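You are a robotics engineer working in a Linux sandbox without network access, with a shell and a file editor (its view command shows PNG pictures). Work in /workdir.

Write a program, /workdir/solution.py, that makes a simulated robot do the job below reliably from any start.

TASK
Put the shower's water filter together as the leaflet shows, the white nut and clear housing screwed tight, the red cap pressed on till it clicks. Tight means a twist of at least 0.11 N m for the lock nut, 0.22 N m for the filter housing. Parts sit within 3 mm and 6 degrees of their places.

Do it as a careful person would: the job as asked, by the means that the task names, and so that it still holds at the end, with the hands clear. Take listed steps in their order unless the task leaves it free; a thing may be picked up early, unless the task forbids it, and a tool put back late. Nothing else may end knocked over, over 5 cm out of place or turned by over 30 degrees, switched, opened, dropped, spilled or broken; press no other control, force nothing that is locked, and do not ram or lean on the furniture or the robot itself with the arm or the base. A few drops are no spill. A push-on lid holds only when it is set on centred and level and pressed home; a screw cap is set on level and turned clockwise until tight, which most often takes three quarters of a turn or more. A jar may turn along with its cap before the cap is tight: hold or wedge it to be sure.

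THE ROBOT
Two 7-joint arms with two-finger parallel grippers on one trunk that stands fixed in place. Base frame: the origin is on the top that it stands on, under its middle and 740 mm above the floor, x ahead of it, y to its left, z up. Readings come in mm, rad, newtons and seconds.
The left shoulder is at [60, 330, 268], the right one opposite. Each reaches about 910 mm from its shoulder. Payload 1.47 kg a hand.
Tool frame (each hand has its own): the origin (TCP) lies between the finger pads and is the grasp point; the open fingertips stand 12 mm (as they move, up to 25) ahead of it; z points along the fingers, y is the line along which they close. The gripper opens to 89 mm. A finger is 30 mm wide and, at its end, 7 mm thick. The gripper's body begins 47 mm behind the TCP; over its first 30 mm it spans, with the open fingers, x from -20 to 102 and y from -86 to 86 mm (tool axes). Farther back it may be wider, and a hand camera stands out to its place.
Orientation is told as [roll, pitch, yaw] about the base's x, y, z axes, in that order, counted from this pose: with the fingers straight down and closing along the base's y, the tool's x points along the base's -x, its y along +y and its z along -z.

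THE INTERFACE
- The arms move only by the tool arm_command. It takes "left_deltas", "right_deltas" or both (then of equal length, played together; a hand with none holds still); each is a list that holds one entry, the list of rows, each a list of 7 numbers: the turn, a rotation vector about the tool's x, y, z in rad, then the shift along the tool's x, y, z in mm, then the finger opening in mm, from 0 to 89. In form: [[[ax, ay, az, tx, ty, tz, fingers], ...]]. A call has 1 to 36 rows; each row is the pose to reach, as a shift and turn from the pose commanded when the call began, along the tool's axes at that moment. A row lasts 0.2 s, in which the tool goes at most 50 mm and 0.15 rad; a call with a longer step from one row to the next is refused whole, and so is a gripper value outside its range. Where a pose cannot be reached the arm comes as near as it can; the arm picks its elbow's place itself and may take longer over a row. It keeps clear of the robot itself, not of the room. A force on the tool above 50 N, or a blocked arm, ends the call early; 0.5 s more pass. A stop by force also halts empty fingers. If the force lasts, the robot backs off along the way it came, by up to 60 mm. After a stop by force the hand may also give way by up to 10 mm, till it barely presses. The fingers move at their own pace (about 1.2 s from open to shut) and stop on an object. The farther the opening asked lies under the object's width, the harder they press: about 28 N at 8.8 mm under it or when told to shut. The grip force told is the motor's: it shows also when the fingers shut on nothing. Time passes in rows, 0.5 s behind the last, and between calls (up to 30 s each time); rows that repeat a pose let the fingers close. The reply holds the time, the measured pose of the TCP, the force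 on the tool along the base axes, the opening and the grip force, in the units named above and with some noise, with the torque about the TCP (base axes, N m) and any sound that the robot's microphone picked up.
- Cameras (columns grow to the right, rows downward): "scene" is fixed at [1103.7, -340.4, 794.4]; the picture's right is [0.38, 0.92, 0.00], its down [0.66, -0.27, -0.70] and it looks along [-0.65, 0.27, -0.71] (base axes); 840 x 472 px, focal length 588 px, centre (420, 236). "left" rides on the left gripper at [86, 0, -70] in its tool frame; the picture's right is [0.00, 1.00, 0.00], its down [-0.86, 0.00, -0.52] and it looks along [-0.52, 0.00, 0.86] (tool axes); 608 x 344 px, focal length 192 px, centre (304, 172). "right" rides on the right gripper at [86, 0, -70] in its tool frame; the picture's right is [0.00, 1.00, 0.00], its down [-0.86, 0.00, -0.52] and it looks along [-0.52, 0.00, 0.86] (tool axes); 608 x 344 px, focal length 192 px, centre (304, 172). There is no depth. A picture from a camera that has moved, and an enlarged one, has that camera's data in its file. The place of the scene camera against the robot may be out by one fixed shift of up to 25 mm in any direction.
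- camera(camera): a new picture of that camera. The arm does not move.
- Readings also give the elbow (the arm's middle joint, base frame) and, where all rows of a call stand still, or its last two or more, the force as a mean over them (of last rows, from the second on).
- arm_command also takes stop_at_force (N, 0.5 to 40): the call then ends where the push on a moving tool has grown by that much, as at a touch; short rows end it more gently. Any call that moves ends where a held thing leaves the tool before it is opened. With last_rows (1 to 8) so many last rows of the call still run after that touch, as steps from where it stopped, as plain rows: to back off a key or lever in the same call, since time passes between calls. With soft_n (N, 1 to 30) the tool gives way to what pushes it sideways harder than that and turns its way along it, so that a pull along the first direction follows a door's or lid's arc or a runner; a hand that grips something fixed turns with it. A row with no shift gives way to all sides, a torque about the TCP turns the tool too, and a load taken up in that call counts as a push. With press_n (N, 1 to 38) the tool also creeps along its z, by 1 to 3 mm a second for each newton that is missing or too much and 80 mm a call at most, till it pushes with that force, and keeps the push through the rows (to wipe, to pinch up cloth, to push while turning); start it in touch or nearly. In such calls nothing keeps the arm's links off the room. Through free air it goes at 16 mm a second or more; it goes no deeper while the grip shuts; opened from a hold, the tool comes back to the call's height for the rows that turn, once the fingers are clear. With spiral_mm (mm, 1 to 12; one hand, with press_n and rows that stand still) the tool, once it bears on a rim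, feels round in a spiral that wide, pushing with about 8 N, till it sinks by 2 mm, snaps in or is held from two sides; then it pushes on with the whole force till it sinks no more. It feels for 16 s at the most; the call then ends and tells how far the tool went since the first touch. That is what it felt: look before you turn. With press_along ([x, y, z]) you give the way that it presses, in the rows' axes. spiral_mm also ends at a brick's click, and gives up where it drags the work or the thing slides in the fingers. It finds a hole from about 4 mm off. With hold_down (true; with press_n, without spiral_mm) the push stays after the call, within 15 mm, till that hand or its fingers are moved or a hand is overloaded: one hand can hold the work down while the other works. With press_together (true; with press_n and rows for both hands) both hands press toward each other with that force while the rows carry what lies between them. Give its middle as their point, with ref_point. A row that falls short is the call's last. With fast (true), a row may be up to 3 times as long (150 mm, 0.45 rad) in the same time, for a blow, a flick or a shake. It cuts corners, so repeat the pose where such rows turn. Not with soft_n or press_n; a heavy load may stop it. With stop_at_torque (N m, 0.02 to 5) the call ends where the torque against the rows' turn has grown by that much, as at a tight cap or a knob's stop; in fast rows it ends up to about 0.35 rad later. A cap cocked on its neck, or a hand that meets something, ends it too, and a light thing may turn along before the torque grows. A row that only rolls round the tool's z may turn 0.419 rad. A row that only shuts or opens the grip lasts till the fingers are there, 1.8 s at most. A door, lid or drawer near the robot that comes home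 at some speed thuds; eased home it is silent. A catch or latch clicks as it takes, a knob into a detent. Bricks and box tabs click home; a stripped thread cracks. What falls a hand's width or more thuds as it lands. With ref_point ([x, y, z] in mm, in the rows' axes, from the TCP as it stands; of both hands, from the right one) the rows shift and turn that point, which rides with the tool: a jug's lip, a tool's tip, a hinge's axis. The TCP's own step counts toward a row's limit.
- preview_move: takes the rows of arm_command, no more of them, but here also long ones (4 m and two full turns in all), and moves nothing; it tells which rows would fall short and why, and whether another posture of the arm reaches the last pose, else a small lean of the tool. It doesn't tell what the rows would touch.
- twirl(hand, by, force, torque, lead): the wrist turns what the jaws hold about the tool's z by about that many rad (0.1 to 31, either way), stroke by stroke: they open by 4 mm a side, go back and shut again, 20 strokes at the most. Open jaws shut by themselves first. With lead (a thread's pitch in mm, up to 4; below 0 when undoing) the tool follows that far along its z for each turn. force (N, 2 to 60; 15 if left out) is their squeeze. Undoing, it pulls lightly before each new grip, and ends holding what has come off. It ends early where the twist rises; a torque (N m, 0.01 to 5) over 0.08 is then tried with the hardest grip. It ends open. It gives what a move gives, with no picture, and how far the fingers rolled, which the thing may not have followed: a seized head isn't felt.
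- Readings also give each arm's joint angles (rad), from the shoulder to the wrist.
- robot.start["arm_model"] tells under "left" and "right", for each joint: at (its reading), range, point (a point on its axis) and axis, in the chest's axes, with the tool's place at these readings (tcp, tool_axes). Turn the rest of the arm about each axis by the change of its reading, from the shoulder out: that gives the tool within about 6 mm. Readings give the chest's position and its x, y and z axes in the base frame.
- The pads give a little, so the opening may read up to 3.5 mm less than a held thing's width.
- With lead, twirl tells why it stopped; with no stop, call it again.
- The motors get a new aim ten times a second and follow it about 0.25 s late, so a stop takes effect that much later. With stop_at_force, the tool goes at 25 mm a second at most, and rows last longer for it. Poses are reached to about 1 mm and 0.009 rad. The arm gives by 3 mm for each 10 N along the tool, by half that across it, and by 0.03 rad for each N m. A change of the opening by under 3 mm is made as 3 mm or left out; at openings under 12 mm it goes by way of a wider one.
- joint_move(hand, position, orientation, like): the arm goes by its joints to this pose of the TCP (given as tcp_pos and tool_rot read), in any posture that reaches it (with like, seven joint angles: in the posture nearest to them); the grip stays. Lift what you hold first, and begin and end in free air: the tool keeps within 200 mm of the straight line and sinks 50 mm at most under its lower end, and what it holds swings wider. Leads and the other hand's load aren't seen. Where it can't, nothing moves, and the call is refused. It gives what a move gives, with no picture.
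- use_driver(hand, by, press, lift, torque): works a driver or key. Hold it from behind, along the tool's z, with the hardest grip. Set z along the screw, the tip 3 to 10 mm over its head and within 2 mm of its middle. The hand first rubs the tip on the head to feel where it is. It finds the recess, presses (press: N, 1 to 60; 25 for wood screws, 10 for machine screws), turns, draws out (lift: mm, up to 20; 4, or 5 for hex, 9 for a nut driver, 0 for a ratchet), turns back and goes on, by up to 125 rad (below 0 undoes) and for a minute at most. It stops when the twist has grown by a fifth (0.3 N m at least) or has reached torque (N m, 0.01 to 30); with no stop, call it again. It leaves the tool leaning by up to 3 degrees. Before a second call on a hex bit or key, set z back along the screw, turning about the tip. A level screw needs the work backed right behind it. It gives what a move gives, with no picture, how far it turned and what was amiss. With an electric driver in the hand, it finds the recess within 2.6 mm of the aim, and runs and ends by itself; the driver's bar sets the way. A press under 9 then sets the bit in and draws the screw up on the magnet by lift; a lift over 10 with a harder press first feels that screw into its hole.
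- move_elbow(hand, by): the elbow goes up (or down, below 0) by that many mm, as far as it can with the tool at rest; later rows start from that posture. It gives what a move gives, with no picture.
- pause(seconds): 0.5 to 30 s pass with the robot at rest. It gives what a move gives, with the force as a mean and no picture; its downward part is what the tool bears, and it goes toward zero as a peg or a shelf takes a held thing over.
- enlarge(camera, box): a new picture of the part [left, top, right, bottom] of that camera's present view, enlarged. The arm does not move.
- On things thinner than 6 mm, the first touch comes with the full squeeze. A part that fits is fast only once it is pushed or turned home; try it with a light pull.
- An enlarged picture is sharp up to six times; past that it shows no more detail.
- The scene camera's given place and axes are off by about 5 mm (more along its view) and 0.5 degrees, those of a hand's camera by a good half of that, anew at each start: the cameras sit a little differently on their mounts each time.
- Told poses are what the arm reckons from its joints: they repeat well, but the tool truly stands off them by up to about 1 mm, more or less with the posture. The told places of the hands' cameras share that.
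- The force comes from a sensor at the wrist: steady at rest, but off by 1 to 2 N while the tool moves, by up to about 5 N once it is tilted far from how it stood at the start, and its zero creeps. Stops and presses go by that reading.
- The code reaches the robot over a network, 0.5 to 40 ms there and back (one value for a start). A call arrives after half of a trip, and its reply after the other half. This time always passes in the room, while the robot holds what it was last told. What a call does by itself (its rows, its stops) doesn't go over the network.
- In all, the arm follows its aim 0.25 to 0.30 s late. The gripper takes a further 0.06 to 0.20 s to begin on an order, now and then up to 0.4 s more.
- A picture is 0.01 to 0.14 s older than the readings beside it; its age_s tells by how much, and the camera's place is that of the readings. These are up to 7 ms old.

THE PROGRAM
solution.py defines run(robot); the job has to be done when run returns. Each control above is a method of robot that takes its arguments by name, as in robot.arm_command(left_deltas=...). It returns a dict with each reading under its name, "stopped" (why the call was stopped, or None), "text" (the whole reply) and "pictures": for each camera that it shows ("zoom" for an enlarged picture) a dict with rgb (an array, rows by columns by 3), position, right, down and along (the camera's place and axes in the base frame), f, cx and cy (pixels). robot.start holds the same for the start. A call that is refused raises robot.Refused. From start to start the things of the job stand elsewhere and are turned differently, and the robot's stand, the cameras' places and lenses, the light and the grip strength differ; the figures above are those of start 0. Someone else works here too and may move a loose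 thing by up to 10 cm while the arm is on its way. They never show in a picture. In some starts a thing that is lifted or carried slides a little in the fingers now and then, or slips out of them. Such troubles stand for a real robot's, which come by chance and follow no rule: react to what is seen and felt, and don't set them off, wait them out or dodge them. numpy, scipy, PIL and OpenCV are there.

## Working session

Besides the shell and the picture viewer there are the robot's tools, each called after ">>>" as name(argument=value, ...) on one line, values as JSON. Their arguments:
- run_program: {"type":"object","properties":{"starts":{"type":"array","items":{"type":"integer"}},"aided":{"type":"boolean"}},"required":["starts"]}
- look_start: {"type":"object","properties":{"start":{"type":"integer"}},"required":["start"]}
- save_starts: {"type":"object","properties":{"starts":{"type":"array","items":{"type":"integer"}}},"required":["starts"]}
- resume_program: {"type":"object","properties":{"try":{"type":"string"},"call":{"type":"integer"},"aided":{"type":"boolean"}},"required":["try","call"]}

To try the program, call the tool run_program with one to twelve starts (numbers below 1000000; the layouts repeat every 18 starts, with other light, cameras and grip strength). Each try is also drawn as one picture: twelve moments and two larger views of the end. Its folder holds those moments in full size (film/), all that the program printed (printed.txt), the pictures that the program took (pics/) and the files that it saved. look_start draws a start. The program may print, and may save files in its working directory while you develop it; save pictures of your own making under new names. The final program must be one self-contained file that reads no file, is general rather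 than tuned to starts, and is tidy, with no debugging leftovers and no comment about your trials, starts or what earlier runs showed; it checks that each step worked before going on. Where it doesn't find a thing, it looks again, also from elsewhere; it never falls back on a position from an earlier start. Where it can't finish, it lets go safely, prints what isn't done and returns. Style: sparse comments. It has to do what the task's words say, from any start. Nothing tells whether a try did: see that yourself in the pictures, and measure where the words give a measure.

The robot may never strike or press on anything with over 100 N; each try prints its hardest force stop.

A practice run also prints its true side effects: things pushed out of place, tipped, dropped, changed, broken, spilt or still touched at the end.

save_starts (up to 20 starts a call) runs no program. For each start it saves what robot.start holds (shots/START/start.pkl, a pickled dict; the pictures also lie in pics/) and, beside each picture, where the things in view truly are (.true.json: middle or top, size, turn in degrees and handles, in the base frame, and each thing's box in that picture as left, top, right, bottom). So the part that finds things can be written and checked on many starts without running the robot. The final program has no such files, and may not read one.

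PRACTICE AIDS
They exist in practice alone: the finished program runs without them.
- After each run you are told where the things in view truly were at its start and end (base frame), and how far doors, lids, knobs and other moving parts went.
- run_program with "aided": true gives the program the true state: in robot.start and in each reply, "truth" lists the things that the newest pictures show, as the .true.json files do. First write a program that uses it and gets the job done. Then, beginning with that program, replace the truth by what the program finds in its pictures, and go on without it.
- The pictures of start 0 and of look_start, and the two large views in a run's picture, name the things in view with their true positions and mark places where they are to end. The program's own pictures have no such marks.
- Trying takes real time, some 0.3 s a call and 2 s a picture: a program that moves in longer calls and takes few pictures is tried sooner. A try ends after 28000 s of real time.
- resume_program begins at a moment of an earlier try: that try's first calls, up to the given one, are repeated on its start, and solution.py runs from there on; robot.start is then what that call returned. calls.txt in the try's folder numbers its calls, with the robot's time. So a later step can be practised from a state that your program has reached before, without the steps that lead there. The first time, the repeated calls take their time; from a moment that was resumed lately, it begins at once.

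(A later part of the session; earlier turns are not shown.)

```bash
cd /workdir && ls && ls dev && wc -l src/* && cat src/a_head.py src/b_view.py
```

```text
__pycache__
dev
final.py
pics
runs
shots
solution.py
src
start0
acc.py
build.sh
data.py
e1.py
e10.py
e11.py
e12.py
e13.py
e14.py
e2.py
e3.py
e4.py
e5.py
e6.py
e7.py
e8.py
e9.py
ed.py
hook.py
lib0.py
mont.py
rstat.py
seg.py
t1.py
t10.py
t11.py
t12.py
t13.py
t2.py
t3.py
t4.py
t5.py
t6.py
t7.py
t8.py
t9.py
v0.py
views.py
x1.py
x2.py
x3.py
  130 src/a_head.py
  181 src/b_view.py
  145 src/c_model.py
  208 src/d_rig.py
  590 src/e_job.py
 1254 total
"""Puts the shower filter together: ring, five layers, lock nut, housing, cap.

Units are mm, rad, N and N m, in the robot's base frame. Every part is round, so it
is found by matching its circles and its colour in pictures flattened onto level planes.
"""
from collections import namedtuple
from contextlib import suppress
from copy import copy

import cv2
import numpy as np
from scipy.optimize import least_squares
from scipy.spatial.transform import Rotation

HANDS = ('right', 'left')
UP = np.array([0.0, 0.0, 1.0])
TOOL_AT_ZERO = np.diag([-1.0, 1.0, -1.0])

# circles: (radius, height over the foot). band: (inner radius, outer radius, height) of a
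# patch whose colour is (lightness, red - green, blue - green), in logs against the table.
# least: the lowest score that counts as seen.
Shape = namedtuple('Shape', 'circles band colour least')
# Heights of the foot: mouth where it meets what it goes onto, rest where it is let go, seat
# when finished. depth: the fingers' ends over the foot. edges: circles for close measuring.
# sure: the lowest score at which it counts as being on the filter.
Part = namedtuple('Part', 'name radius height mouth rest seat opening width depth edges sure shape')
# Twists: seated ends the light turning, aim is tried for under the push, tight must be reached.
Thread = namedtuple('Thread', 'pitch grip_z opening push seated aim tight')
Stance = namedtuple('Stance', 'cost hand azimuth side')
Spot = namedtuple('Spot', 'xy doubt')


def layer(name, height, seat, sure, colour):
    shape = Shape([(6.4, height), (21.05, height)], (8.5, 20.5, height), colour, 0.17)
    edges = [(r, height) for r in (6.4, 19.45, 21.05)]
    return Part(name, 21.05, height, 137, seat, seat, 54, 41.7, 2.7 if height < 15 else 6, edges, sure, shape)


BASE = 'water filter base'
FLANGE, TIP = (33.7, 5), (5.3, 137)
BOSS_TOP, RING_WALL, HOUSING_GRIP = 41.6, 26.4, 90
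BASE_SHAPE = Shape([FLANGE, (28.4, 23), (23.6, BOSS_TOP), TIP], (10, 22, BOSS_TOP), (0.05, 0.02, 0.02), 0.11)
RING = Part('sealing ring', 28.7, 6, 50, 41.5, 24, 16, 4.7, 0.5, [(24.1, 3), (28.7, 3)], 0.22,
            Shape([(24.1, 3), (28.7, 3)], (25.4, 27.4, 3), (-1.25, -0.06, 0.04), 0.17))
NUT = Part('lock nut', 14.2, 16, 137, 134, 122, 42, 28.2, 5, [(6.1, 16), (14, 16)], 0.38,
           Shape([(6.1, 16), (14, 16)], (7.5, 13, 16), (0.12, 0.01, 0.02), 0.25))
HOUSING = Part('filter housing', 30, 138, 122, 39, 30, 76, 56.4, 72, [(10.45, 138)], 0.44,
               Shape([(10.45, 138), (26, 116), (29, 13)], (17, 25, 116), (-0.48, -0.12, 0.07), 0.11))
CAP = Part('dust cap', 13.4, 16, 168, 156, 155, 42, 26.6, 5, [(13.15, 16)], 0.3,
           Shape([(13.15, 16)], (0, 12, 16), (-0.55, 0.75, -0.03), 0.2))
LAYERS = [layer('steel strainer', 10, 42, 0.38, (-0.2, 0.0, 0.04)),
          layer('gold cartridge', 20, 52, 0.27, (-0.42, 0.25, -0.5)),
          layer('orange cartridge', 20, 72, 0.27, (-0.06, 0.16, -0.07)),
          layer('black cartridge', 20, 92, 0.2, (-1.14, -0.02, 0.06)),
          layer('sediment pad', 10, 112, 0.32, (-0.04, -0.07, 0.16))]
PARTS = [RING, *LAYERS, NUT, HOUSING, CAP]
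THREADS = {NUT.name: Thread(2, 156, 42, 19, 0.05, 0.17, 0.125),
           HOUSING.name: Thread(3, 135, 70, 28, 0.08, 0.31, 0.25)}

# At this lean the tube passes the palm, and the hand's camera looks straight down.
LEAN = 0.7
HIGH = 390
TABLE_MIDDLE = np.array([470.0, 0.0])
TRAY_FLOOR, TRAY_RIM, RACK_TOP = 4, 13, 11

# The leaflet is a tent: half its width, its front and back foot, and its ridge.
TENT_HALF, TENT_FOOT, TENT_RIDGE, TENT_TOP = 210, 96.5, 52, 265
# Its drawings: across, share of the way up, colour.
DRAWINGS = [(-152, 0.47, (-0.75, 0.55, -0.3)), (-51, 0.48, (-1.2, 0.0, 0.05)),
            (50, 0.47, (-0.7, -0.35, 0.4)), (151, 0.77, (-0.7, 0.25, -0.5)),
            (-49, 0.19, (-0.95, 0.75, 0.0)), (152, 0.16, (-0.85, 0.8, 0.0)),
            (50, 0.19, (-0.3, -0.08, 0.06)), (-152, 0.67, (-0.65, 0.0, 0.02))]
PAPER = (0.05, 0.04, -0.02)


class Failed(Exception):
    """The job cannot go on."""


class Retry(Exception):
    """This attempt at a part went wrong; another may work."""


def rotation(rpy):
    return Rotation.from_euler('xyz', rpy).as_matrix() @ TOOL_AT_ZERO


def turned(vector):
    return Rotation.from_rotvec(vector).as_matrix()


def heading(azimuth):
    return np.array([np.cos(azimuth), np.sin(azimuth), 0.0])


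def leaning(azimuth, tilt):
    """Tool axes with the camera toward the azimuth and the fingers leaning that way."""
    x = np.cos(tilt) * heading(azimuth) + np.sin(tilt) * UP
    z = np.sin(tilt) * heading(azimuth) - np.cos(tilt) * UP
    return np.stack([x, np.cross(z, x), z], 1)


def wrap(angle):
    return (angle + np.pi) % (2 * np.pi) - np.pi


def lifted(circles, dz):
    return [(r, z + dz) for r, z in circles]


def raised(shape, dz):
    inner, outer, z = shape.band
    return shape._replace(circles=lifted(shape.circles, dz), band=(inner, outer, z + dz))


def stack_shape(done):
    """The base with these parts on it."""
    if len(done) < 2:
        return BASE_SHAPE
    shape = raised(done[-1].shape, done[-1].seat)
    return shape._replace(circles=shape.circles + [FLANGE], least=0.11)


def stack_top(done):
    """The highest circles on the filter's axis."""
    if done and done[-1].seat + done[-1].height > TIP[1]:
        return lifted(done[-1].edges, done[-1].seat)
    return [TIP]


def tones(logs):
    return np.stack([logs.mean(-1), logs[..., 0] - logs[..., 1], logs[..., 2] - logs[..., 1]], -1)


def misfit(seen, colour):
    """Squared colour distance; about 1 is still the same colour."""
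    slack = 0.09 + 0.3 * np.hypot(colour[1], colour[2])
    return (((seen - np.float32(colour)) / np.float32([0.45, slack, slack])) ** 2).sum(-1)


class View:
    """A picture with its camera."""

    def __init__(self, picture, white=None):
        self.rgb = picture['rgb']
        self.place = np.array(picture['position'], float)
        self.axes = np.array([picture['right'], picture['down'], picture['along']], float).T
        self.f = picture['f']
        self.centre = np.array([picture['cx'], picture['cy']], float)
        self.size = np.array(self.rgb.shape[1::-1])
        self.white = self.table_colour() if white is None else white

    def pixels(self, points):
        local = (np.asarray(points, float) - self.place) @ self.axes
        return self.centre + self.f * local[..., :2] / np.maximum(local[..., 2:], 1)

    def on_plane(self, pixels, z):
        flat = (np.asarray(pixels, float) - self.centre) / self.f
        rays = self.axes[:, 2] + flat @ self.axes[:, :2].T
        return self.place + rays * (z - self.place[2]) / np.minimum(rays[..., 2:], -1e-3)

    def shows(self, points, border=0):
        pixels = self.pixels(points)
        return ((pixels > border) & (pixels < self.size - border)).all(-1)

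    def table_colour(self):
        pixels = np.mgrid[2:self.size[0]:4, 2:self.size[1]:4].reshape(2, -1).T
        x, y, _ = self.on_plane(pixels, 0).T
        logs = np.log(self.rgb[pixels[:, 1], pixels[:, 0]] + 12.0)
        pale = np.ptp(logs, axis=1) < 0.4
        near = pale & (x > 50) & (x < 800) & (abs(y) < 400)
        logs = logs[near if near.sum() > 100 else pale]
        return np.median(logs[logs.mean(1) >= np.percentile(logs.mean(1), 30)], 0)

    def grid(self, centre, z, cells, step):
        ticks = np.arange(-cells, cells + 1) * step
        x, y = np.meshgrid(centre[0] + ticks, centre[1] + ticks, indexing='ij')
        return np.stack([x, y, np.full_like(x, z)], -1)

    def plane(self, centre, z, cells, step):
        """Log colours on a level square, rows along x and columns along y."""
        pixels = (self.pixels(self.grid(centre, z, cells, step)) - 0.5).astype(np.float32)
        scale = step * self.f / np.linalg.norm([centre[0], centre[1], z] - self.place)
        image = cv2.GaussianBlur(self.rgb.astype(np.float32), (0, 0), max(0.8, 0.6 * scale))
        image = cv2.remap(image, pixels[..., 0], pixels[..., 1], cv2.INTER_LINEAR,
                          borderMode=cv2.BORDER_REPLICATE)
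        return np.log(image + 12) - np.float32(self.white)

    def circle_scores(self, centre, circles, cells, step, samples=60):
        """For each axis position on a square, how well edges run along all the circles."""
        total = np.zeros((2 * cells + 1,) * 2, np.float32)
        for z in {z for _, z in circles}:
            radii = [r for r, height in circles if height == z]
            middle = cells + int(max(radii) / step) + 3
            logs = self.plane(centre, z, middle, step)
            gx, gy = (cv2.Sobel(logs, -1, a, 1 - a, scale=1 / 8 / step) for a in (0, 1))
            xx, xy, yy = (np.einsum('ijk,ijk->ij', a, b) / 3 for a, b in ((gx, gx), (gx, gy), (gy, gy)))
            weight = 1 / np.sqrt(xx + yy + 0.03 ** 2) / (np.sqrt(xx + yy) + 0.15)
            even, odd = (xx - yy) * weight, 2 * xy * weight
            for r in radii:
                score = np.zeros_like(total)
                for a in (np.arange(samples) + 0.3) * 2 * np.pi / samples:
                    i, j = (middle + round(r * f(a) / step) for f in (np.cos, np.sin))
                    window = np.s_[i - cells:i + cells + 1, j - cells:j + cells + 1]
                    score += float(np.cos(2 * a)) * even[window] + float(np.sin(2 * a)) * odd[window]
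                total += np.log(np.maximum(score / samples, 0) + 0.05)
        return np.exp(total / len(circles)) - 0.05

    def colour_penalty(self, centre, shape, cells=0, step=0.5):
        inner, outer, z = shape.band
        half = int(outer / step) + 1
        r = np.hypot(*np.mgrid[-half:half + 1, -half:half + 1]) * step
        band = np.float32((r >= inner) & (r <= outer))
        means = cv2.filter2D(self.plane(centre, z, cells + half, step), -1, band / band.sum())
        return 0.06 * np.minimum(misfit(tones(means[half:-half, half:-half]), shape.colour), 8)

    def fit(self, centre, circles, reach):
        """The best axis position within reach of the centre, and its score."""
        centre = np.array(centre[:2], float)
        for cells, step in ((round(reach / 0.4), 0.4), (6, 0.1)):
            scores = self.circle_scores(centre, circles, cells, step)
            centre += (np.array(np.unravel_index(scores.argmax(), scores.shape)) - cells) * step
        return centre, float(scores.max())

    def dark_side(self, centre, radius, z):
        """The direction in which something dark covers a level circle, or None."""
        light = self.plane(centre, z, 2 * radius, 0.5).mean(-1)
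        ways = np.array([heading(angle)[:2] for angle in np.arange(72) * np.pi / 36])
        dark = ways[light[tuple(np.round(2 * radius * (1 + ways.T)).astype(int))] < np.median(light) - 0.7]
        return np.arctan2(*dark.sum(0)[::-1]) if len(dark) > 6 else None

    def find(self, shapes, centre, reach, hidden=None):
        """Position and score of those named shapes that show within reach of the centre."""
        step = 1.0 if reach < 300 else 1.4
        cells = round(reach / step)
        spots = self.grid(centre, 0, cells, step)
        maps = {}
        for name, shape in shapes.items():
            score = self.circle_scores(centre, shape.circles, cells, step, 40)
            score -= self.colour_penalty(centre, shape, cells, step)
            faces = spots + UP * shape.band[2]
            score[~self.shows(faces, 4)] = -1
            if hidden is not None:
                score[self.within(faces, hidden)] = -1
            maps[name] = score
        found = {}
        while maps:
            name = max(maps, key=lambda key: maps[key].max())
            score = maps.pop(name)
            if score.max() < shapes[name].least:
                continue
            xy = spots[np.unravel_index(score.argmax(), score.shape)][:2]
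            found[name] = xy, float(score.max())
            face = self.pixels(np.r_[xy, shapes[name].band[2]])
            for other, score in maps.items():
                for point, gap in ((xy, 22), (self.on_plane(face, shapes[other].circles[0][1])[:2], 10)):
                    score[np.linalg.norm(spots[..., :2] - point, axis=-1) < gap] = -1
        return found

    def within(self, points, corners):
        """Which points lie inside the outline that the corners have in the picture."""
        mask = np.zeros(self.rgb.shape[:2], np.uint8)
        outline = np.clip(self.pixels(corners), -2e4, 2e4).astype(np.int32)
        cv2.fillConvexPoly(mask, cv2.convexHull(outline), 1)
        column, row = np.clip(self.pixels(points), 0, self.size - 1).astype(int).transpose(2, 0, 1)
        return mask[row, column] > 0

    def trays(self, centre, reach):
        """Outlines of the teal trays' rims."""
        step = 1.0 if reach < 300 else 2.0
        cells = round(reach / step)
        light, red, blue = tones(self.plane(centre, TRAY_RIM, cells, step)).transpose(2, 0, 1)
        spots = self.grid(centre, TRAY_RIM, cells, step)
        teal = (red < -0.2) & (blue < -0.5 * red - 0.04) & (blue > -0.2) & (light > -1.3)
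        teal = cv2.morphologyEx(np.uint8(teal & self.shows(spots)), cv2.MORPH_OPEN, np.ones((3, 3)))
        outlines = []
        for contour in cv2.findContours(teal, cv2.RETR_EXTERNAL, cv2.CHAIN_APPROX_SIMPLE)[0]:
            if cv2.contourArea(contour) * step ** 2 > 2500:
                hull = cv2.approxPolyDP(cv2.convexHull(contour), 1.0, True)[:, 0]
                outlines.append(spots[hull[:, 1], hull[:, 0], :2])
        return outlines

    def leaflet(self, centre, reach, step=6.0):
        """Position, yaw and score of the leaflet, from the drawings on its face."""
        cells, pad = round(reach / step), int(240 / step)
        marks = [(u, v, colour, 1 / len(DRAWINGS)) for u, v, colour in DRAWINGS]
        marks += [(u, v, PAPER, 1 / 36) for u in (-190, -108, -92, 0, 100, 190) for v in (0.22, 0.45, 0.72)]
        likeness = {}
        for v, colour in {mark[1:3] for mark in marks}:
            like = np.exp(-0.5 * misfit(tones(self.plane(centre, v * TENT_TOP, cells + pad, step)), colour))
            like *= self.shows(self.grid(centre, v * TENT_TOP, cells + pad, step))
            likeness[v, colour] = cv2.dilate(like, np.ones((3, 3))) * 0.5 + like * 0.5
        best = (None, None, 0)
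        for yaw in np.arange(0, 2 * np.pi, 0.04):
            score = 0
            for u, v, colour, weight in marks:
                back = v * (TENT_FOOT + TENT_RIDGE) - TENT_FOOT
                i, j, _ = pad + np.round((u * heading(yaw) + back * heading(yaw + np.pi / 2)) / step).astype(int)
                score = score + weight * likeness[v, colour][i:i + 2 * cells + 1, j:j + 2 * cells + 1]
            if score.max() > best[2]:
                cell = np.array(np.unravel_index(score.argmax(), score.shape))
                best = (centre[:2] + (cell - cells) * step, yaw, float(score.max()))
        return best


def tent_corners(spot, yaw):
    section = ((-TENT_FOOT, 0), (TENT_FOOT, 0), (TENT_RIDGE, TENT_TOP))
    return np.array([np.r_[spot, z] + u * heading(yaw) + v * heading(yaw + np.pi / 2)
                     for u in (-TENT_HALF, TENT_HALF) for v, z in section])
```

```bash
cd /workdir && cat src/c_model.py src/d_rig.py
```

```text
class Kinematics:
    """One arm's joints, for judging where it can reach."""

    REST = np.array([0, 0, 0, 2.2, 0, 0.6, 0])
    WEIGHTS = np.array([1, 0.5, 1, 0.5, 0.7, 0.5, 0.35])

    def __init__(self, start, hand):
        model = start['arm_model'][hand]
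        origin, chest = np.array(start['chest position']), np.array(start['chest axes'])
        self.at, self.limits = np.array(model['at']), np.array(model['range'])
        self.points = origin + np.array(model['point']) @ chest
        self.axes = np.array(model['axis']) @ chest
        self.axes /= np.linalg.norm(self.axes, axis=1)[:, None]
        self.tcp = origin + np.array(model['tcp']) @ chest
        self.tool = Rotation.from_matrix((np.array(model['tool_axes']) @ chest).T).as_matrix()
        self.shoulder = self.points[0, :2]

    def bearing(self, point):
        dx, dy = point[:2] - self.shoulder
        return np.arctan2(dy, dx)

    def forward(self, joints):
        turns = turned(self.axes * (joints - self.at)[:, None])
        frame, shift = np.eye(3), np.zeros(3)
        points, axes = np.zeros((7, 3)), np.zeros((7, 3))
        for i in range(7):
            points[i], axes[i] = frame @ self.points[i] + shift, frame @ self.axes[i]
            frame = frame @ turns[i]
            shift = points[i] - frame @ self.points[i]
        return frame @ self.tcp + shift, frame @ self.tool, points, axes

    def solve(self, pose):
        """Joint angles for a pose and how awkward they are, or None and infinity."""
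        goal, tool = pose[:3], leaning(*pose[3:])
        rest = self.REST + np.eye(7)[0] * self.bearing(goal)
        joints = rest + np.eye(7)[6] * wrap(self.bearing(goal) - pose[3])
        low, high = self.limits.T
        for k in range(45):
            tcp, now, points, axes = self.forward(joints)
            error = np.r_[(goal - tcp) / 200, Rotation.from_matrix(tool @ now.T).as_rotvec()]
            if np.linalg.norm(error) < 4e-3:
                slack = np.minimum(joints - low, high - joints)
                return joints, np.sum(((joints - rest) * self.WEIGHTS) ** 2) + 3 * np.exp(-slack / 0.12).sum()
            jacobian = np.vstack([np.cross(axes, tcp - points).T / 200, axes.T])
            inverse = jacobian.T @ np.linalg.inv(jacobian @ jacobian.T + 2e-3 * np.eye(6))
            change = inverse @ error
            if k < 12:
                change += 0.3 * (np.eye(7) - inverse @ jacobian) @ (rest - joints)
            joints = np.clip(joints + change * min(1, 0.4 / abs(change).max()), low + 0.03, high - 0.03)
        return None, np.inf

    def links(self, joints):
        """Balls along the forearm and the outer part of the upper arm."""
        points = self.forward(joints)[2]
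        return np.array([np.r_[points[3] + share * (points[end] - points[3]), 55]
                         for end, shares in ((4, (0, 0.3, 0.6, 0.8)), (1, (0.25, 0.5))) for share in shares])


def fingertip(opening):
    """How far the fingertips stand ahead of the TCP."""
    return np.interp(opening, [0, 14, 28, 42, 50, 60, 75, 89], [24.3, 24.8, 24.8, 23.6, 22.7, 20.6, 17, 12])


def grip_pose(part, foot, azimuth, side):
    """The pose that holds a part standing at the foot. The ring is taken by its wall, on that side."""
    tip = fingertip(part.width)
    ahead = tip * np.sin(LEAN) - 15 * np.cos(LEAN) + 0.5
    above = tip * np.cos(LEAN) + 15 * np.sin(LEAN) + part.depth
    offset = above * UP - ahead * heading(azimuth) + side * RING_WALL * heading(azimuth + np.pi / 2)
    return np.r_[foot + offset, azimuth, LEAN]


def hand_balls(pose, opening):
    """Balls (x, y, z, radius) that cover the fingers, hand, camera and wrist."""
    tip, half = fingertip(opening), opening / 2
    balls = [(x, half + 3.5, tip - back, 3.5) for x in (-12, -4, 4, 12) for back in (3, 10)]
    balls += [(x, half + 7, tip - back, 7) for x in (-9, 0, 9) for back in (20, 34)]
    balls += [(0, half + 16, tip - 52, 16), (0, half + 20, -62, 22), (0, 30, -70, 24), (0, 14, -105, 42)]
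    balls += [(x, -y, z, r) for x, y, z, r in balls]
    balls += [(0, 0, -70, 24), (-36, 0, -105, 28), (50, 0, -75, 18), (82, 0, -72, 28), (0, 0, -150, 48), (0, 0, -200, 48)]
    balls += [(76 * np.cos(a), 76 * np.sin(a), -247, 58) for a in np.arange(8) * np.pi / 4]
    balls = np.array(balls)
    balls[:, :3] = pose[:3] + balls[:, :3] @ leaning(*pose[3:]).T
    return balls


def grip_balls(part, foot, azimuth, side):
    """The hand at a part, both open and shut on it."""
    pose = grip_pose(part, foot, azimuth, side)
    return np.vstack([hand_balls(pose, opening) for opening in (part.opening, part.width)])


def outside(points, outline):
    """Distance outside a convex outline; below zero inside it."""
    sides = np.roll(outline, -1, 0) - outline
    normals = sides[:, ::-1] * [1, -1] / np.linalg.norm(sides, axis=1)[:, None]
    normals *= np.sign(((outline - outline.mean(0)) * normals).sum(1))[:, None]
    return ((points[..., None, :2] - outline) * normals).sum(-1).max(-1)


def gap(balls, across, top):
    """The least room between the balls and a thing of that height, given their level distances from it."""
    return (np.hypot(np.maximum(across, 0), np.maximum(balls[:, 2] - top, 0)) - balls[:, 3]).min()


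class Table:
    """What is known to stand on the table."""

    def __init__(self, shoulders):
        self.spots, self.trays, self.tent, self.tallest = {}, [], None, 150
        self.posts = [(xy, 62, 340) for xy in shoulders] + [(np.mean(shoulders, 0), 48, 900)]

    def floor(self, xy):
        return TRAY_FLOOR if any(outside(xy, tray) < -8 for tray in self.trays) else 0

    def tent_gap(self, balls):
        if self.tent is None:
            return np.inf
        spot, yaw = self.tent
        u, v = ((balls[:, :2] - spot) @ heading(yaw + turn)[:2] for turn in (0, np.pi / 2))
        z = balls[:, 2]
        faces = [((sign * v - TENT_FOOT) * TENT_TOP + z * run) / np.hypot(TENT_TOP, run)
                 for sign, run in ((-1, TENT_FOOT + TENT_RIDGE), (1, TENT_FOOT - TENT_RIDGE))]
        section = np.maximum(np.max(faces + [z - TENT_TOP], 0), 0)
        return (np.hypot(section, np.maximum(abs(u) - TENT_HALF, 0)) - balls[:, 3]).min()

    def rim_gap(self, balls):
        return min((gap(balls, abs(outside(balls, tray) + 3.5) - 3.5, TRAY_RIM) for tray in self.trays), default=np.inf)

    def crowding(self, balls, ignore):
        """A cost that is near zero in the open, and 3 or more where the balls may touch something."""
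        def post(xy, radius, top):
            return gap(balls, np.linalg.norm(balls[:, :2] - xy, axis=1) - radius, top)

        gaps = [(self.tent_gap(balls) - 30, 15), (self.rim_gap(balls), 1.5)]
        gaps += [(post(*each) - 5, 10) for each in self.posts]
        sizes = {part.name: (part.radius, part.height + RACK_TOP) for part in PARTS}
        for name, spot in self.spots.items():
            if name != ignore:
                radius, top = sizes.get(name, (35, 140))
                tall = top > 100
                gaps.append((post(spot.xy, radius + tall * spot.doubt, top) - 1 - 7 * tall, 2 + 8 * tall))
        return sum(3 * np.exp(-room / scale) if room > 0 else 3 - 5 * room / scale for room, scale in gaps)


class Rig:
    """The arms and cameras. A pose is (x, y, z, azimuth, tilt)."""

    def __init__(self, robot):
        self.robot, self.reading = robot, robot.start
        self.arms = {hand: Kinematics(robot.start, hand) for hand in HANDS}
        self.table = Table([arm.shoulder for arm in self.arms.values()])
        self.first = {camera: View(picture) for camera, picture in robot.start['pictures'].items()}
        self.mounts = {hand: (self.tool(hand).T @ (self.first[hand].place - self.tcp(hand)),
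                              self.tool(hand).T @ self.first[hand].axes) for hand in HANDS}
        self.mount_error = {}
        self.opening = dict.fromkeys(HANDS, 89)
        self.held = None
        self.heard = []

    def read(self, hand, key):
        return np.array(self.reading[f'{hand}_{key}'], float)

    def tcp(self, hand):
        return self.read(hand, 'tcp_pos')

    def tool(self, hand):
        return rotation(self.read(hand, 'tool_rot'))

    def pose(self, hand):
        x, y, z = self.tool(hand).T
        return np.r_[self.tcp(hand), np.arctan2(y[0], -y[1]), np.arctan2(x[2], -z[2])]

    def rolled_to(self, hand, joint):
        """The azimuth of the upright hand at which its last joint has that angle."""
        return self.pose(hand)[3] + self.read(hand, 'joint angles')[6] - joint

    def note(self, hand, reply):
        self.reading = reply
        if reply.get('heard'):
            self.heard.append(str(reply['heard']))
        if self.held and self.read(hand, 'gripper_width') < 0.45 * self.held.width:
            name, self.held = self.held.name, None
            raise Retry(f'the {name} slipped out of the fingers')
        if self.held and 'left the tool' in (reply['stopped'] or ''):
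            self.command(hand, [[0] * 7] * 5)
            raise Retry(f'the {self.held.name} shifted in the fingers')
        return bool(reply['stopped'])

    def command(self, hand, rows, **options):
        """Plays rows; tells whether they were stopped."""
        rows = np.array(rows, float).tolist()
        self.opening[hand] = rows[-1][6]
        return self.note(hand, self.robot.arm_command(**{f'{hand}_deltas': [rows]}, **options))

    def grip(self, hand, opening):
        self.command(hand, [[0] * 6 + [opening]])

    def between(self, hand, poses, step, turn=0.13):
        """Poses from the present one through the given ones, a step or a turn apart."""
        last, path = self.pose(hand), []
        for pose in poses:
            count = max(np.linalg.norm((pose - last)[:3]) / step, np.linalg.norm((pose - last)[3:]) / turn)
            count = int(np.ceil(count - 0.05))
            path += [last + (pose - last) * k / count for k in range(1, count + 1)]
            last = pose
        return path or [last]

    def rows(self, hand, path, opening):
        tcp, tool = self.tcp(hand), self.tool(hand)
        rows, last = [], np.zeros(3)
        for pose in path:
            turn = Rotation.from_matrix(tool.T @ leaning(*pose[3:])).as_rotvec()
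            if np.linalg.norm(turn - last) > np.pi:
                turn *= 1 - 2 * np.pi / np.linalg.norm(turn)
            rows.append([*turn, *(tool.T @ (pose[:3] - tcp)), opening])
            last = turn
        return rows

    def unwound(self, hand, poses):
        """The same poses with their azimuths counted on from the present one."""
        poses = np.array(poses, float)
        now = self.pose(hand)[3]
        poses[:, 3] += now + wrap(poses[0, 3] - now) - poses[0, 3]
        return poses

    def move(self, hand, *poses, opening=None, step=42, touch=None):
        """Goes straight through the poses; tells whether a force stopped it."""
        path = self.between(hand, self.unwound(hand, poses), step)
        if step > 10 and len(path) > 1:
            path.insert(-1, 0.2 * path[-2] + 0.8 * path[-1])
        options = {'stop_at_force': touch} if touch else {}
        opening = self.opening[hand] if opening is None else opening
        size = 36 if np.ptp(np.array(path)[:, 3]) < 5.5 else 24
        return any(self.command(hand, self.rows(hand, path[k:k + size], opening), **options)
                   for k in range(0, len(path), size))

    def settle(self, hand, pose):
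        for _ in range(3):
            if np.linalg.norm(self.tcp(hand)[:2] - pose[:2]) < 0.45:
                return
            self.move(hand, pose)

    def can_follow(self, hand, poses):
        path = self.between(hand, self.unwound(hand, poses), 400, 0.6)
        rows = np.array(self.rows(hand, path, self.opening[hand])).tolist()
        return 'short' not in self.robot.preview_move(**{f'{hand}_deltas': [rows]})['text']

    def hanging(self):
        return self.held.depth if self.held else 0

    def cruise(self):
        return self.table.tallest + 55 + self.hanging()

    def clears_leaflet(self, hand, poses):
        for pose in self.between(hand, poses, 30, 0.2):
            load = np.r_[pose[:2], pose[2] - self.hanging() - 10, 35]
            if self.table.tent_gap(np.vstack([hand_balls(pose, 89), load])) < 30:
                return False
        return True

    def travel(self, hand, goal, then=(), opening=None, by_joints=True):
        """Goes over everything to the goal, in a posture that also reaches the poses after it.

        Tells whether it got there."""
        now = self.pose(hand)
        turn = wrap(goal[3] - now[3])
        for level in (self.cruise(), HIGH - 40 + self.hanging()):
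            for spin in (turn, turn - np.copysign(2 * np.pi, turn))[:1 + (abs(turn) > 1)]:
                onward = [np.r_[pose[:3], now[3] + spin, pose[4]] for pose in (goal, *then)]
                way = [np.r_[pose[:2], max(pose[2], level), pose[3:]] for pose in (now, onward[0])] + onward[:1]
                if self.clears_leaflet(hand, way[:2]) and self.can_follow(hand, way + onward[1:]):
                    return self.arrive(hand, way, opening)
        if not by_joints or not self.swing(hand, goal):
            return False
        return self.can_follow(hand, [goal, *then]) and self.arrive(hand, [goal], opening)

    def arrive(self, hand, way, opening):
        if opening not in (None, self.opening[hand]) and way[0][2] > self.tcp(hand)[2] + 20:
            self.move(hand, way[0])
            way = way[:1] * 2 + way[1:]
        self.move(hand, *way, opening=opening)
        miss = self.pose(hand) - way[-1]
        return np.linalg.norm(miss[:3]) < 6 and abs(wrap(miss[3:])).max() < 0.05

    def inward(self, hand, pose, level):
        """That pose at a given height, drawn toward the shoulder as far as reach demands."""
        arm = self.arms[hand]
        for back in (0, 40, 80, 140, 200):
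            high = np.r_[pose[:2], level, pose[3:]]
            high[:3] -= back * heading(arm.bearing(pose))
            joints, awkward = arm.solve(high)
            if joints is not None and joints[3] > 1.0:
                break
        return high, joints

    def swing(self, hand, goal):
        """Changes posture by a joint move, high over the leaflet, to end above the goal."""
        level = HIGH + self.hanging()
        high, joints = self.inward(hand, goal, level)
        if joints is None:
            return False
        now = self.pose(hand)
        if now[2] < level - 10:
            self.move(hand, np.r_[now[:2], max(now[2], self.cruise()), now[3:]], self.inward(hand, now, level)[0])
        orientation = Rotation.from_matrix(leaning(*high[3:]) @ TOOL_AT_ZERO).as_euler('xyz')
        try:
            reply = self.robot.joint_move(hand=hand, position=high[:3].tolist(),
                                          orientation=orientation.tolist(), like=joints.tolist())
        except self.robot.Refused:
            return False
        return not self.note(hand, reply)

    def parking(self, hand):
        x, y = self.arms[hand].shoulder
        return np.array([x + 220, y + np.copysign(200, y), HIGH])

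    def park(self, hand):
        place = self.parking(hand)
        if np.linalg.norm(self.tcp(hand) - place) > 30:
            self.travel(hand, np.r_[place, self.arms[hand].bearing(place), LEAN if self.held else 0])

    def park_both(self):
        """From the start poses: both hands go up, then out to their sides."""
        paths = {}
        for hand in HANDS:
            now = self.pose(hand)
            paths[hand] = self.between(hand, [np.r_[now[:2], HIGH, now[3:]], np.r_[self.parking(hand), now[3:]]], 42)
        count = max(map(len, paths.values()))
        rows = {f'{hand}_deltas': [np.array(self.rows(hand, path + path[-1:] * (count - len(path)), 89)).tolist()]
                for hand, path in paths.items()}
        self.reading = self.robot.arm_command(**rows)

    def corrected(self, view, tool, error):
        view.place = view.place + tool @ error[:3]
        view.axes = turned(tool @ error[3:]) @ view.axes
        return view

    def look(self, camera, point, radius):
        """An enlarged picture of what lies within the radius of a point."""
        whole = copy(self.first[camera])
        if camera in HANDS:
            tool = self.tool(camera)
            whole.place = self.tcp(camera) + tool @ self.mounts[camera][0]
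            whole.axes = tool @ self.mounts[camera][1]
        half = radius * whole.f / max((point - whole.place) @ whole.axes[:, 2], 50)
        half = np.minimum(max(half, 12) * whole.size / whole.size[1], whole.size / 2)
        middle = np.clip(whole.pixels(point), half, whole.size - half)
        box = np.round(np.r_[middle - half, middle + half]).astype(int).tolist()
        view = View(self.robot.enlarge(camera=camera, box=box)['pictures']['zoom'], whole.white)
        return self.corrected(view, tool, self.mount_error[camera]) if camera in self.mount_error else view
```

```bash
cd /workdir && sed -n 1,330p src/e_job.py
```

```text
class Finder:
    """Keeps the table's spots up to date."""

    def __init__(self, rig, done):
        self.rig, self.table, self.done = rig, rig.table, done
        self.searches = {}

    def find(self, view, centre, reach):
        shapes = {part.name: raised(part.shape, 7 if part is RING else 3)
                  for part in PARTS if part not in self.done and part is not self.rig.held}
        shapes[BASE] = stack_shape(self.done)
        hidden = tent_corners(*self.table.tent) if self.table.tent else None
        return view.find(shapes, centre, reach, hidden)

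    def survey(self):
        """Reads the whole table off the scene camera; the hands must be parked."""
        view = View(self.rig.robot.camera(camera='scene')['pictures']['scene'])
        spot, yaw, score = view.leaflet(TABLE_MIDDLE, 420)
        if score > 1:
            self.table.tent = spot, yaw
        trays = sorted(view.trays(TABLE_MIDDLE, 520), key=lambda tray: -cv2.contourArea(np.float32(tray)))
        centres = [(tray.min(0) + tray.max(0)) / 2 for tray in trays[:2]]
        centres += [np.mean(centres, 0)] if len(centres) == 2 else []
        found = self.find(view, TABLE_MIDDLE, 520)
        for centre in centres:
            tile = self.rig.look('scene', np.r_[centre, 50], 150)
            for name, (xy, score) in self.find(tile, centre, 200).items():
                if score > found.get(name, (None, 0))[1]:
                    found[name] = xy, score
        for name, (xy, _) in found.items():
            old = self.table.spots.get(name)
            if old is None or np.linalg.norm(old.xy - xy) > 45:
                self.table.spots[name] = Spot(xy, 25)

    def glance(self, hand, centre, sought, reach=140):
        """Looks round a point with a hand's camera; tells whether the sought thing shows."""
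        view = self.rig.look(hand, np.r_[centre, 40], reach)
        self.table.trays = view.trays(centre, reach)
        found = self.find(view, centre, reach)
        for name, (xy, _) in found.items():
            old = self.table.spots.get(name)
            if old is None or name == sought or np.linalg.norm(old.xy - xy) < 45 or (
                    abs(old.xy - centre).max() < reach - 30 and view.shows(np.r_[old.xy, 140], 30)):
                self.table.spots[name] = Spot(xy, 3)
        if sought not in found:
            self.table.spots.pop(sought, None)
        return sought in found

    def looks(self, hand, name):
        """Ever wider ways of looking for a thing, one for each step."""
        rig = self.rig
        if hand and np.linalg.norm(rig.tcp(hand) - rig.parking(hand)) > 30:
            now = rig.pose(hand)
            yield self.glance(hand, now[:2] + 60 * heading(now[3])[:2], name, 220)
        hands = [hand] if rig.held else HANDS
        for side in hands:
            rig.park(side)
        yield self.survey()
        for side in hands:
            arm = rig.arms[side]
            inward = -np.sign(arm.shoulder[1])
            for distance, bearing in ((440, -0.1), (660, 0.05), (660, 0.45), (440, 0.5), (330, 1.0), (600, 0.9)):
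                azimuth = inward * bearing
                point = arm.shoulder + distance * heading(azimuth)[:2]
                pose = np.r_[point - 70 * heading(azimuth)[:2], rig.cruise() + 30, azimuth, LEAN]
                if self.table.tent_gap(hand_balls(pose, 89)) < 40:
                    pose[2] = HIGH - 40 + rig.hanging()
                joints = arm.solve(pose)[0]
                if joints is None or self.table.tent_gap(arm.links(joints)) < 40:
                    continue
                for other in hands:
                    if other != side:
                        rig.park(other)
                if rig.travel(side, pose):
                    yield self.glance(side, point, name, 220)
            rig.park(side)
        yield self.survey()

    def spot(self, hand, name):
        """Where a thing is, searching on until it is known."""
        if name not in self.table.spots:
            for _ in self.searches.setdefault(name, self.looks(hand, name)):
                if name in self.table.spots:
                    break
            else:
                raise Failed(f'the {name} is nowhere to be seen')
        return self.table.spots[name].xy

    def confirmed(self, name, xy):
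        self.table.spots[name] = Spot(xy, 0)
        self.searches.pop(name, None)


class Job:
    """Fits the parts one after the other."""

    def __init__(self, robot):
        self.rig = Rig(robot)
        self.table = self.rig.table
        self.done = []
        self.finder = Finder(self.rig, self.done)
        self.hand = None
        self.stance = self.origin = self.offset = None
        self.offered, self.caught, self.balked = False, None, []

    def stances(self, part, hand, foot, ignore, sides, step):
        """The ways in which a hand can hold a part that stands at the foot, with their costs."""
        arm, found = self.rig.arms[hand], []
        for azimuth in np.arange(-np.pi, np.pi, step):
            for side in sides:
                cost = self.table.crowding(grip_balls(part, foot, azimuth, side), ignore)
                if cost > 25:
                    continue
                joints, awkward = arm.solve(grip_pose(part, foot, azimuth, side))
                if joints is not None:
                    cost += 0.5 * awkward + self.table.crowding(arm.links(joints), None)
                    found.append(Stance(cost, hand, azimuth, side))
        return found

    def placings(self, part, hand, sides):
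        foot = np.r_[self.finder.spot(self.hand, BASE), part.rest]
        return self.stances(part, hand, foot, BASE, sides, 0.26)

    def pickings(self, part, hands):
        """Stances for picking, best first, each charged with the placing that has to follow."""
        xy = self.finder.spot(self.hand, part.name)
        foot = np.r_[xy, RACK_TOP if part is RING else self.table.floor(xy)]
        sides, plans = (-1, 1) if part is RING else (0,), []
        for hand in hands:
            placings = self.placings(part, hand, sides)
            for pick in self.stances(part, hand, foot, part.name, sides, 0.175):
                costs = [place.cost + 0.4 * abs(wrap(place.azimuth - pick.azimuth))
                         for place in placings if place.side == pick.side]
                if hand == self.hand:
                    extra = 0.2 * abs(wrap(pick.azimuth - self.rig.pose(hand)[3]))
                else:
                    extra = 1.5
                extra += 2 * sum(abs(wrap(pick.azimuth - azimuth)) < 0.45 for azimuth in self.balked)
                if costs:
                    plans.append(pick._replace(cost=pick.cost + min(costs) + extra))
        return sorted(plans)

    def use(self, hand):
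        for other in HANDS:
            if other != hand:
                self.rig.park(other)
        self.hand = hand

    def first_reached(self, stances, way, opening=None):
        """Travels to the start of the way for the first stance that allows it."""
        tried = []
        for stance in stances:
            if len(tried) < 8 and not any(stance.hand == old.hand and stance.side == old.side
                                          and abs(wrap(stance.azimuth - old.azimuth)) < 0.3 for old in tried):
                tried.append(stance)
                self.use(stance.hand)
                goal, *then = way(stance)
                if self.rig.travel(stance.hand, goal, then, opening):
                    return stance
        raise Retry('no way to reach there was found')

    def stand_by(self, hand, back=70):
        """Brings the empty hand to where it looks down on the filter, and finds its axis."""
        for _ in range(4):
            axis = self.finder.spot(self.hand, BASE)
            facing = self.rig.pose(hand)[3]
            stances = sorted(self.placings(NUT, hand, (0,)), key=lambda s: s.cost + abs(wrap(s.azimuth - facing)))
            self.first_reached(stances, lambda s: [
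                np.r_[axis - back * heading(s.azimuth)[:2], self.rig.cruise(), s.azimuth, LEAN]], 89)
            if self.finder.glance(hand, axis, BASE) and np.linalg.norm(self.table.spots[BASE].xy - axis) < 40:
                return self.table.spots[BASE].xy
        raise Retry('the base was not where it seemed to be')

    def calibrate(self, hand):
        """Works out how the camera sits on the hand, from views all round the filter."""
        rig, axis, sights = self.rig, self.stand_by(hand), []
        over = self.upright(rig.cruise(), 89)
        for roll, back, across, up in ((2.2, 0, 0, 0), (1.1, 40, 0, 45), (0, 0, 35, -25), (-1.1, 0, -35, 0), (-2.2, -25, 0, 45)):
            azimuth = rig.rolled_to(hand, roll)
            shift = up * UP - back * heading(azimuth) - across * heading(azimuth + np.pi / 2)
            rig.move(hand, rig.pose(hand), np.r_[over[:3] + shift, azimuth, 0])
            view = rig.look(hand, np.r_[axis, 75], 60)
            rough, score = view.fit(axis, stack_shape(self.done).circles, 9)
            if score < 0.1:
                raise Retry('the base moved while it was being measured')
            for circles, spread in ((stack_top(self.done), 0.3), ([FLANGE], 0.8)):
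                z = circles[0][1]
                sights.append((view, rig.tool(hand), view.pixels(np.r_[view.fit(rough, circles, 3.2)[0], z]), z, spread))

        def misses(x):
            seen = [(rig.corrected(copy(view), tool, x[:6]).on_plane(pixel, z)[:2] - x[6:]) / spread
                    for view, tool, pixel, z, spread in sights]
            return np.r_[np.ravel(seen), x[:3] / 3, x[3:6] / 0.005]

        best = least_squares(misses, np.r_[np.zeros(6), axis], loss='soft_l1', f_scale=2, x_scale='jac')
        if abs(best.fun).max() > 7:
            raise Retry('the views of the base do not agree')
        rig.mount_error[hand] = best.x[:6]
        self.finder.confirmed(BASE, best.x[6:])

    def approach(self, part):
        """Ends above the part, in the stance that suits what lies round it."""
        rig = self.rig

        def way(stance, back):
            grip = grip_pose(part, np.r_[xy, TRAY_FLOOR], stance.azimuth, stance.side)
            return [np.r_[grip[:2] - back * heading(stance.azimuth)[:2], rig.cruise(), grip[3:]], grip]

        for _ in range(8):
            self.table.trays = []
            plans = self.pickings(part, HANDS)
            if plans and plans[0].hand not in rig.mount_error:
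                self.calibrate(plans[0].hand)
            xy = self.finder.spot(self.hand, part.name)
            hand = self.first_reached(plans, lambda stance: way(stance, 45), 89).hand
            if hand not in rig.mount_error:
                self.calibrate(hand)
            elif self.finder.glance(hand, xy, part.name) and np.linalg.norm(self.table.spots[part.name].xy - xy) < 60:
                xy = self.table.spots[part.name].xy
                return self.first_reached(self.pickings(part, [hand]), lambda stance: way(stance, 0), part.opening)
        raise Retry(f'the {part.name} was not where it seemed to be')

    def drag(self, part, foot):
        """Slides a part toward more room with the shut fingertips on its top."""
        rig, (_, hand, azimuth, side) = self.rig, self.stance
        ways = [28 * heading(angle) for angle in np.arange(16) * np.pi / 8]
        way = min(ways, key=lambda way: self.table.crowding(np.array([[*(foot + way), part.radius + 15]]), part.name))
        pose = grip_pose(part._replace(width=0, depth=part.height), foot, azimuth, side)
        rig.move(hand, pose + [0, 0, 15, 0, 0])
        rig.grip(hand, 0)
        rig.move(hand, pose - [0, 0, 6, 0, 0], step=1.5, touch=2)
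        pose = rig.pose(hand) - [0, 0, 1.5, 0, 0]
        rig.move(hand, pose, pose + np.r_[way, 0, 0], step=3)
        rig.move(hand, rig.pose(hand) + [0, 0, 20, 0, 0])
        self.table.spots[part.name] = Spot((foot + way)[:2], 5)

    def balk(self, trouble):
        self.balked.append(self.stance.azimuth)
        raise Retry(trouble)

    def close_on(self, part, pose):
        """Comes down to the pose and shuts the fingers on the part."""
        rig, hand = self.rig, self.hand
        if rig.move(hand, pose, step=4, touch=3):
            if rig.tcp(hand)[2] > pose[2] + 3:
                self.balk(f'the fingers met something at the {part.name}')
            rig.move(hand, rig.pose(hand) + [0, 0, 0.8, 0, 0])
        rig.grip(hand, 0)
        if abs(rig.read(hand, 'gripper_width') - part.width) > 1.9:
            self.balk(f'the fingers did not close well on the {part.name}')
        rig.held = part
        self.table.spots.pop(part.name, None)

    def grasp(self, part, foot):
        rig, (_, hand, azimuth, side) = self.rig, self.stance
        pose = grip_pose(part, foot, azimuth, side)
        rig.move(hand, pose + [0, 0, part.height - part.depth + 6, 0, 0])
        self.close_on(part, pose)
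        lateral = heading(azimuth + np.pi / 2)
        offset = foot - rig.tcp(hand)
        self.offset = rig.tool(hand).T @ (offset - (offset @ lateral + side * RING_WALL) * lateral)
        self.table.trays = []

    def pick(self, part):
        rig = self.rig
        self.stance = self.approach(part)
        _, hand, azimuth, side = self.stance
        xy = self.table.spots[part.name].xy
        floors = [self.table.floor(xy)] + [RACK_TOP] * (part is RING)
        foot = np.r_[xy, floors[-1]]
        hemmed_in = self.table.rim_gap(np.vstack([grip_balls(part, foot, azimuth, side), [*foot, part.radius - 9]])) < 1
        above = grip_pose(part, foot + (part.height - part.depth + 24) * UP, azimuth, side)
        if rig.move(hand, above, step=20, touch=5):
            self.balk(f'the hand met something above the {part.name}')
        view = rig.look(hand, foot + part.height * UP, part.radius + 12)
        (xy, score), floor = max(((view.fit(xy, lifted(part.edges, z), 8), z) for z in floors), key=lambda fit: fit[0][1])
        if score < 0.15:
            raise Retry(f'the {part.name} is no longer under the hand')
        self.origin = np.r_[xy, floor]
        self.finder.confirmed(part.name, xy)
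        if hemmed_in and part is not HOUSING:
            self.drag(part, self.origin)
            raise Retry(f'the {part.name} lay too near the rim of a tray and was slid clear')
        self.grasp(part, self.origin)

    def unhook(self, toward):
        """Takes the ring again by the side that is caught on top of the base's thread."""
        foot = np.r_[self.table.spots[BASE].xy, BOSS_TOP + 1] - 4 * heading(toward)
        stances = [Stance(0, self.hand, toward - side * np.pi / 2, side) for side in (-1, 1)]
        stances.sort(key=lambda stance: self.rig.arms[self.hand].solve(grip_pose(RING, foot, *stance[2:]))[1])
        self.stance = self.first_reached(stances, lambda stance: [
            grip_pose(RING, foot + up * UP, *stance[2:]) for up in (125, 0)], 14)
        if self.rig.move(self.hand, grip_pose(RING, foot + 14 * UP, *self.stance[2:]), step=10, touch=3):
            raise Retry('the hand met something above the sealing ring')
        self.grasp(RING, foot)

    def turn_over(self, part, point, azimuths):
        """Grips a part at the point and sets it down with the side that faced the azimuth on top."""
        rig, hand, floor = self.rig, self.hand, self.table.floor(point[:2])
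        opening = min(part.opening + 6, 89)

        def pose(point, azimuth, tilt):
            return np.r_[point - (fingertip(part.width) - 7) * leaning(azimuth, tilt)[:, 2], azimuth, tilt]

        def way(pose):
            return [np.r_[pose[:2], rig.cruise(), pose[3:]], pose]

        def cost(pose, *balls):
            return self.table.crowding(np.vstack([hand_balls(pose, opening), *balls]), part.name)

        stances = sorted(Stance(cost(pose(point, azimuth, -0.35)), hand, azimuth, 0) for azimuth in azimuths)
        self.stance = self.first_reached(stances, lambda stance: way(pose(point, stance.azimuth, -0.35)), opening)
        grip = pose(point, self.stance.azimuth, -0.35)
        if rig.move(hand, grip + [0, 0, part.radius + 15, 0, 0], step=20, touch=5):
            self.balk(f'the hand met something above the {part.name}')
        self.origin, self.offset = np.r_[point[:2], floor], np.zeros(3)
        self.close_on(part, grip)
        options = []
        for shift in [0 * UP] + [40 * heading(angle) for angle in np.arange(6) * np.pi / 3]:
            spot = np.r_[point[:2], floor + (HOUSING_GRIP if part is HOUSING else 15)] + shift
            for turn in (-1, -0.5, 0, 0.5, 1):
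                low = pose(spot, rig.arms[hand].bearing(spot) + turn, 1.02)
                options.append((cost(low, [*spot[:2], floor + 10, part.radius + 10]) + 0.3 * abs(turn), low))
        for _, low in sorted(options, key=lambda option: option[0])[:8]:
            if rig.travel(hand, way(low)[0], [low]):
                break
        else:
            raise Retry(f'no place to stand the {part.name} up could be reached')
        rig.move(hand, low + [0, 0, 25, 0, 0], step=20, touch=5) or rig.move(hand, low - [0, 0, 10, 0, 0], step=2, touch=2)
        self.let_go(opening)
```

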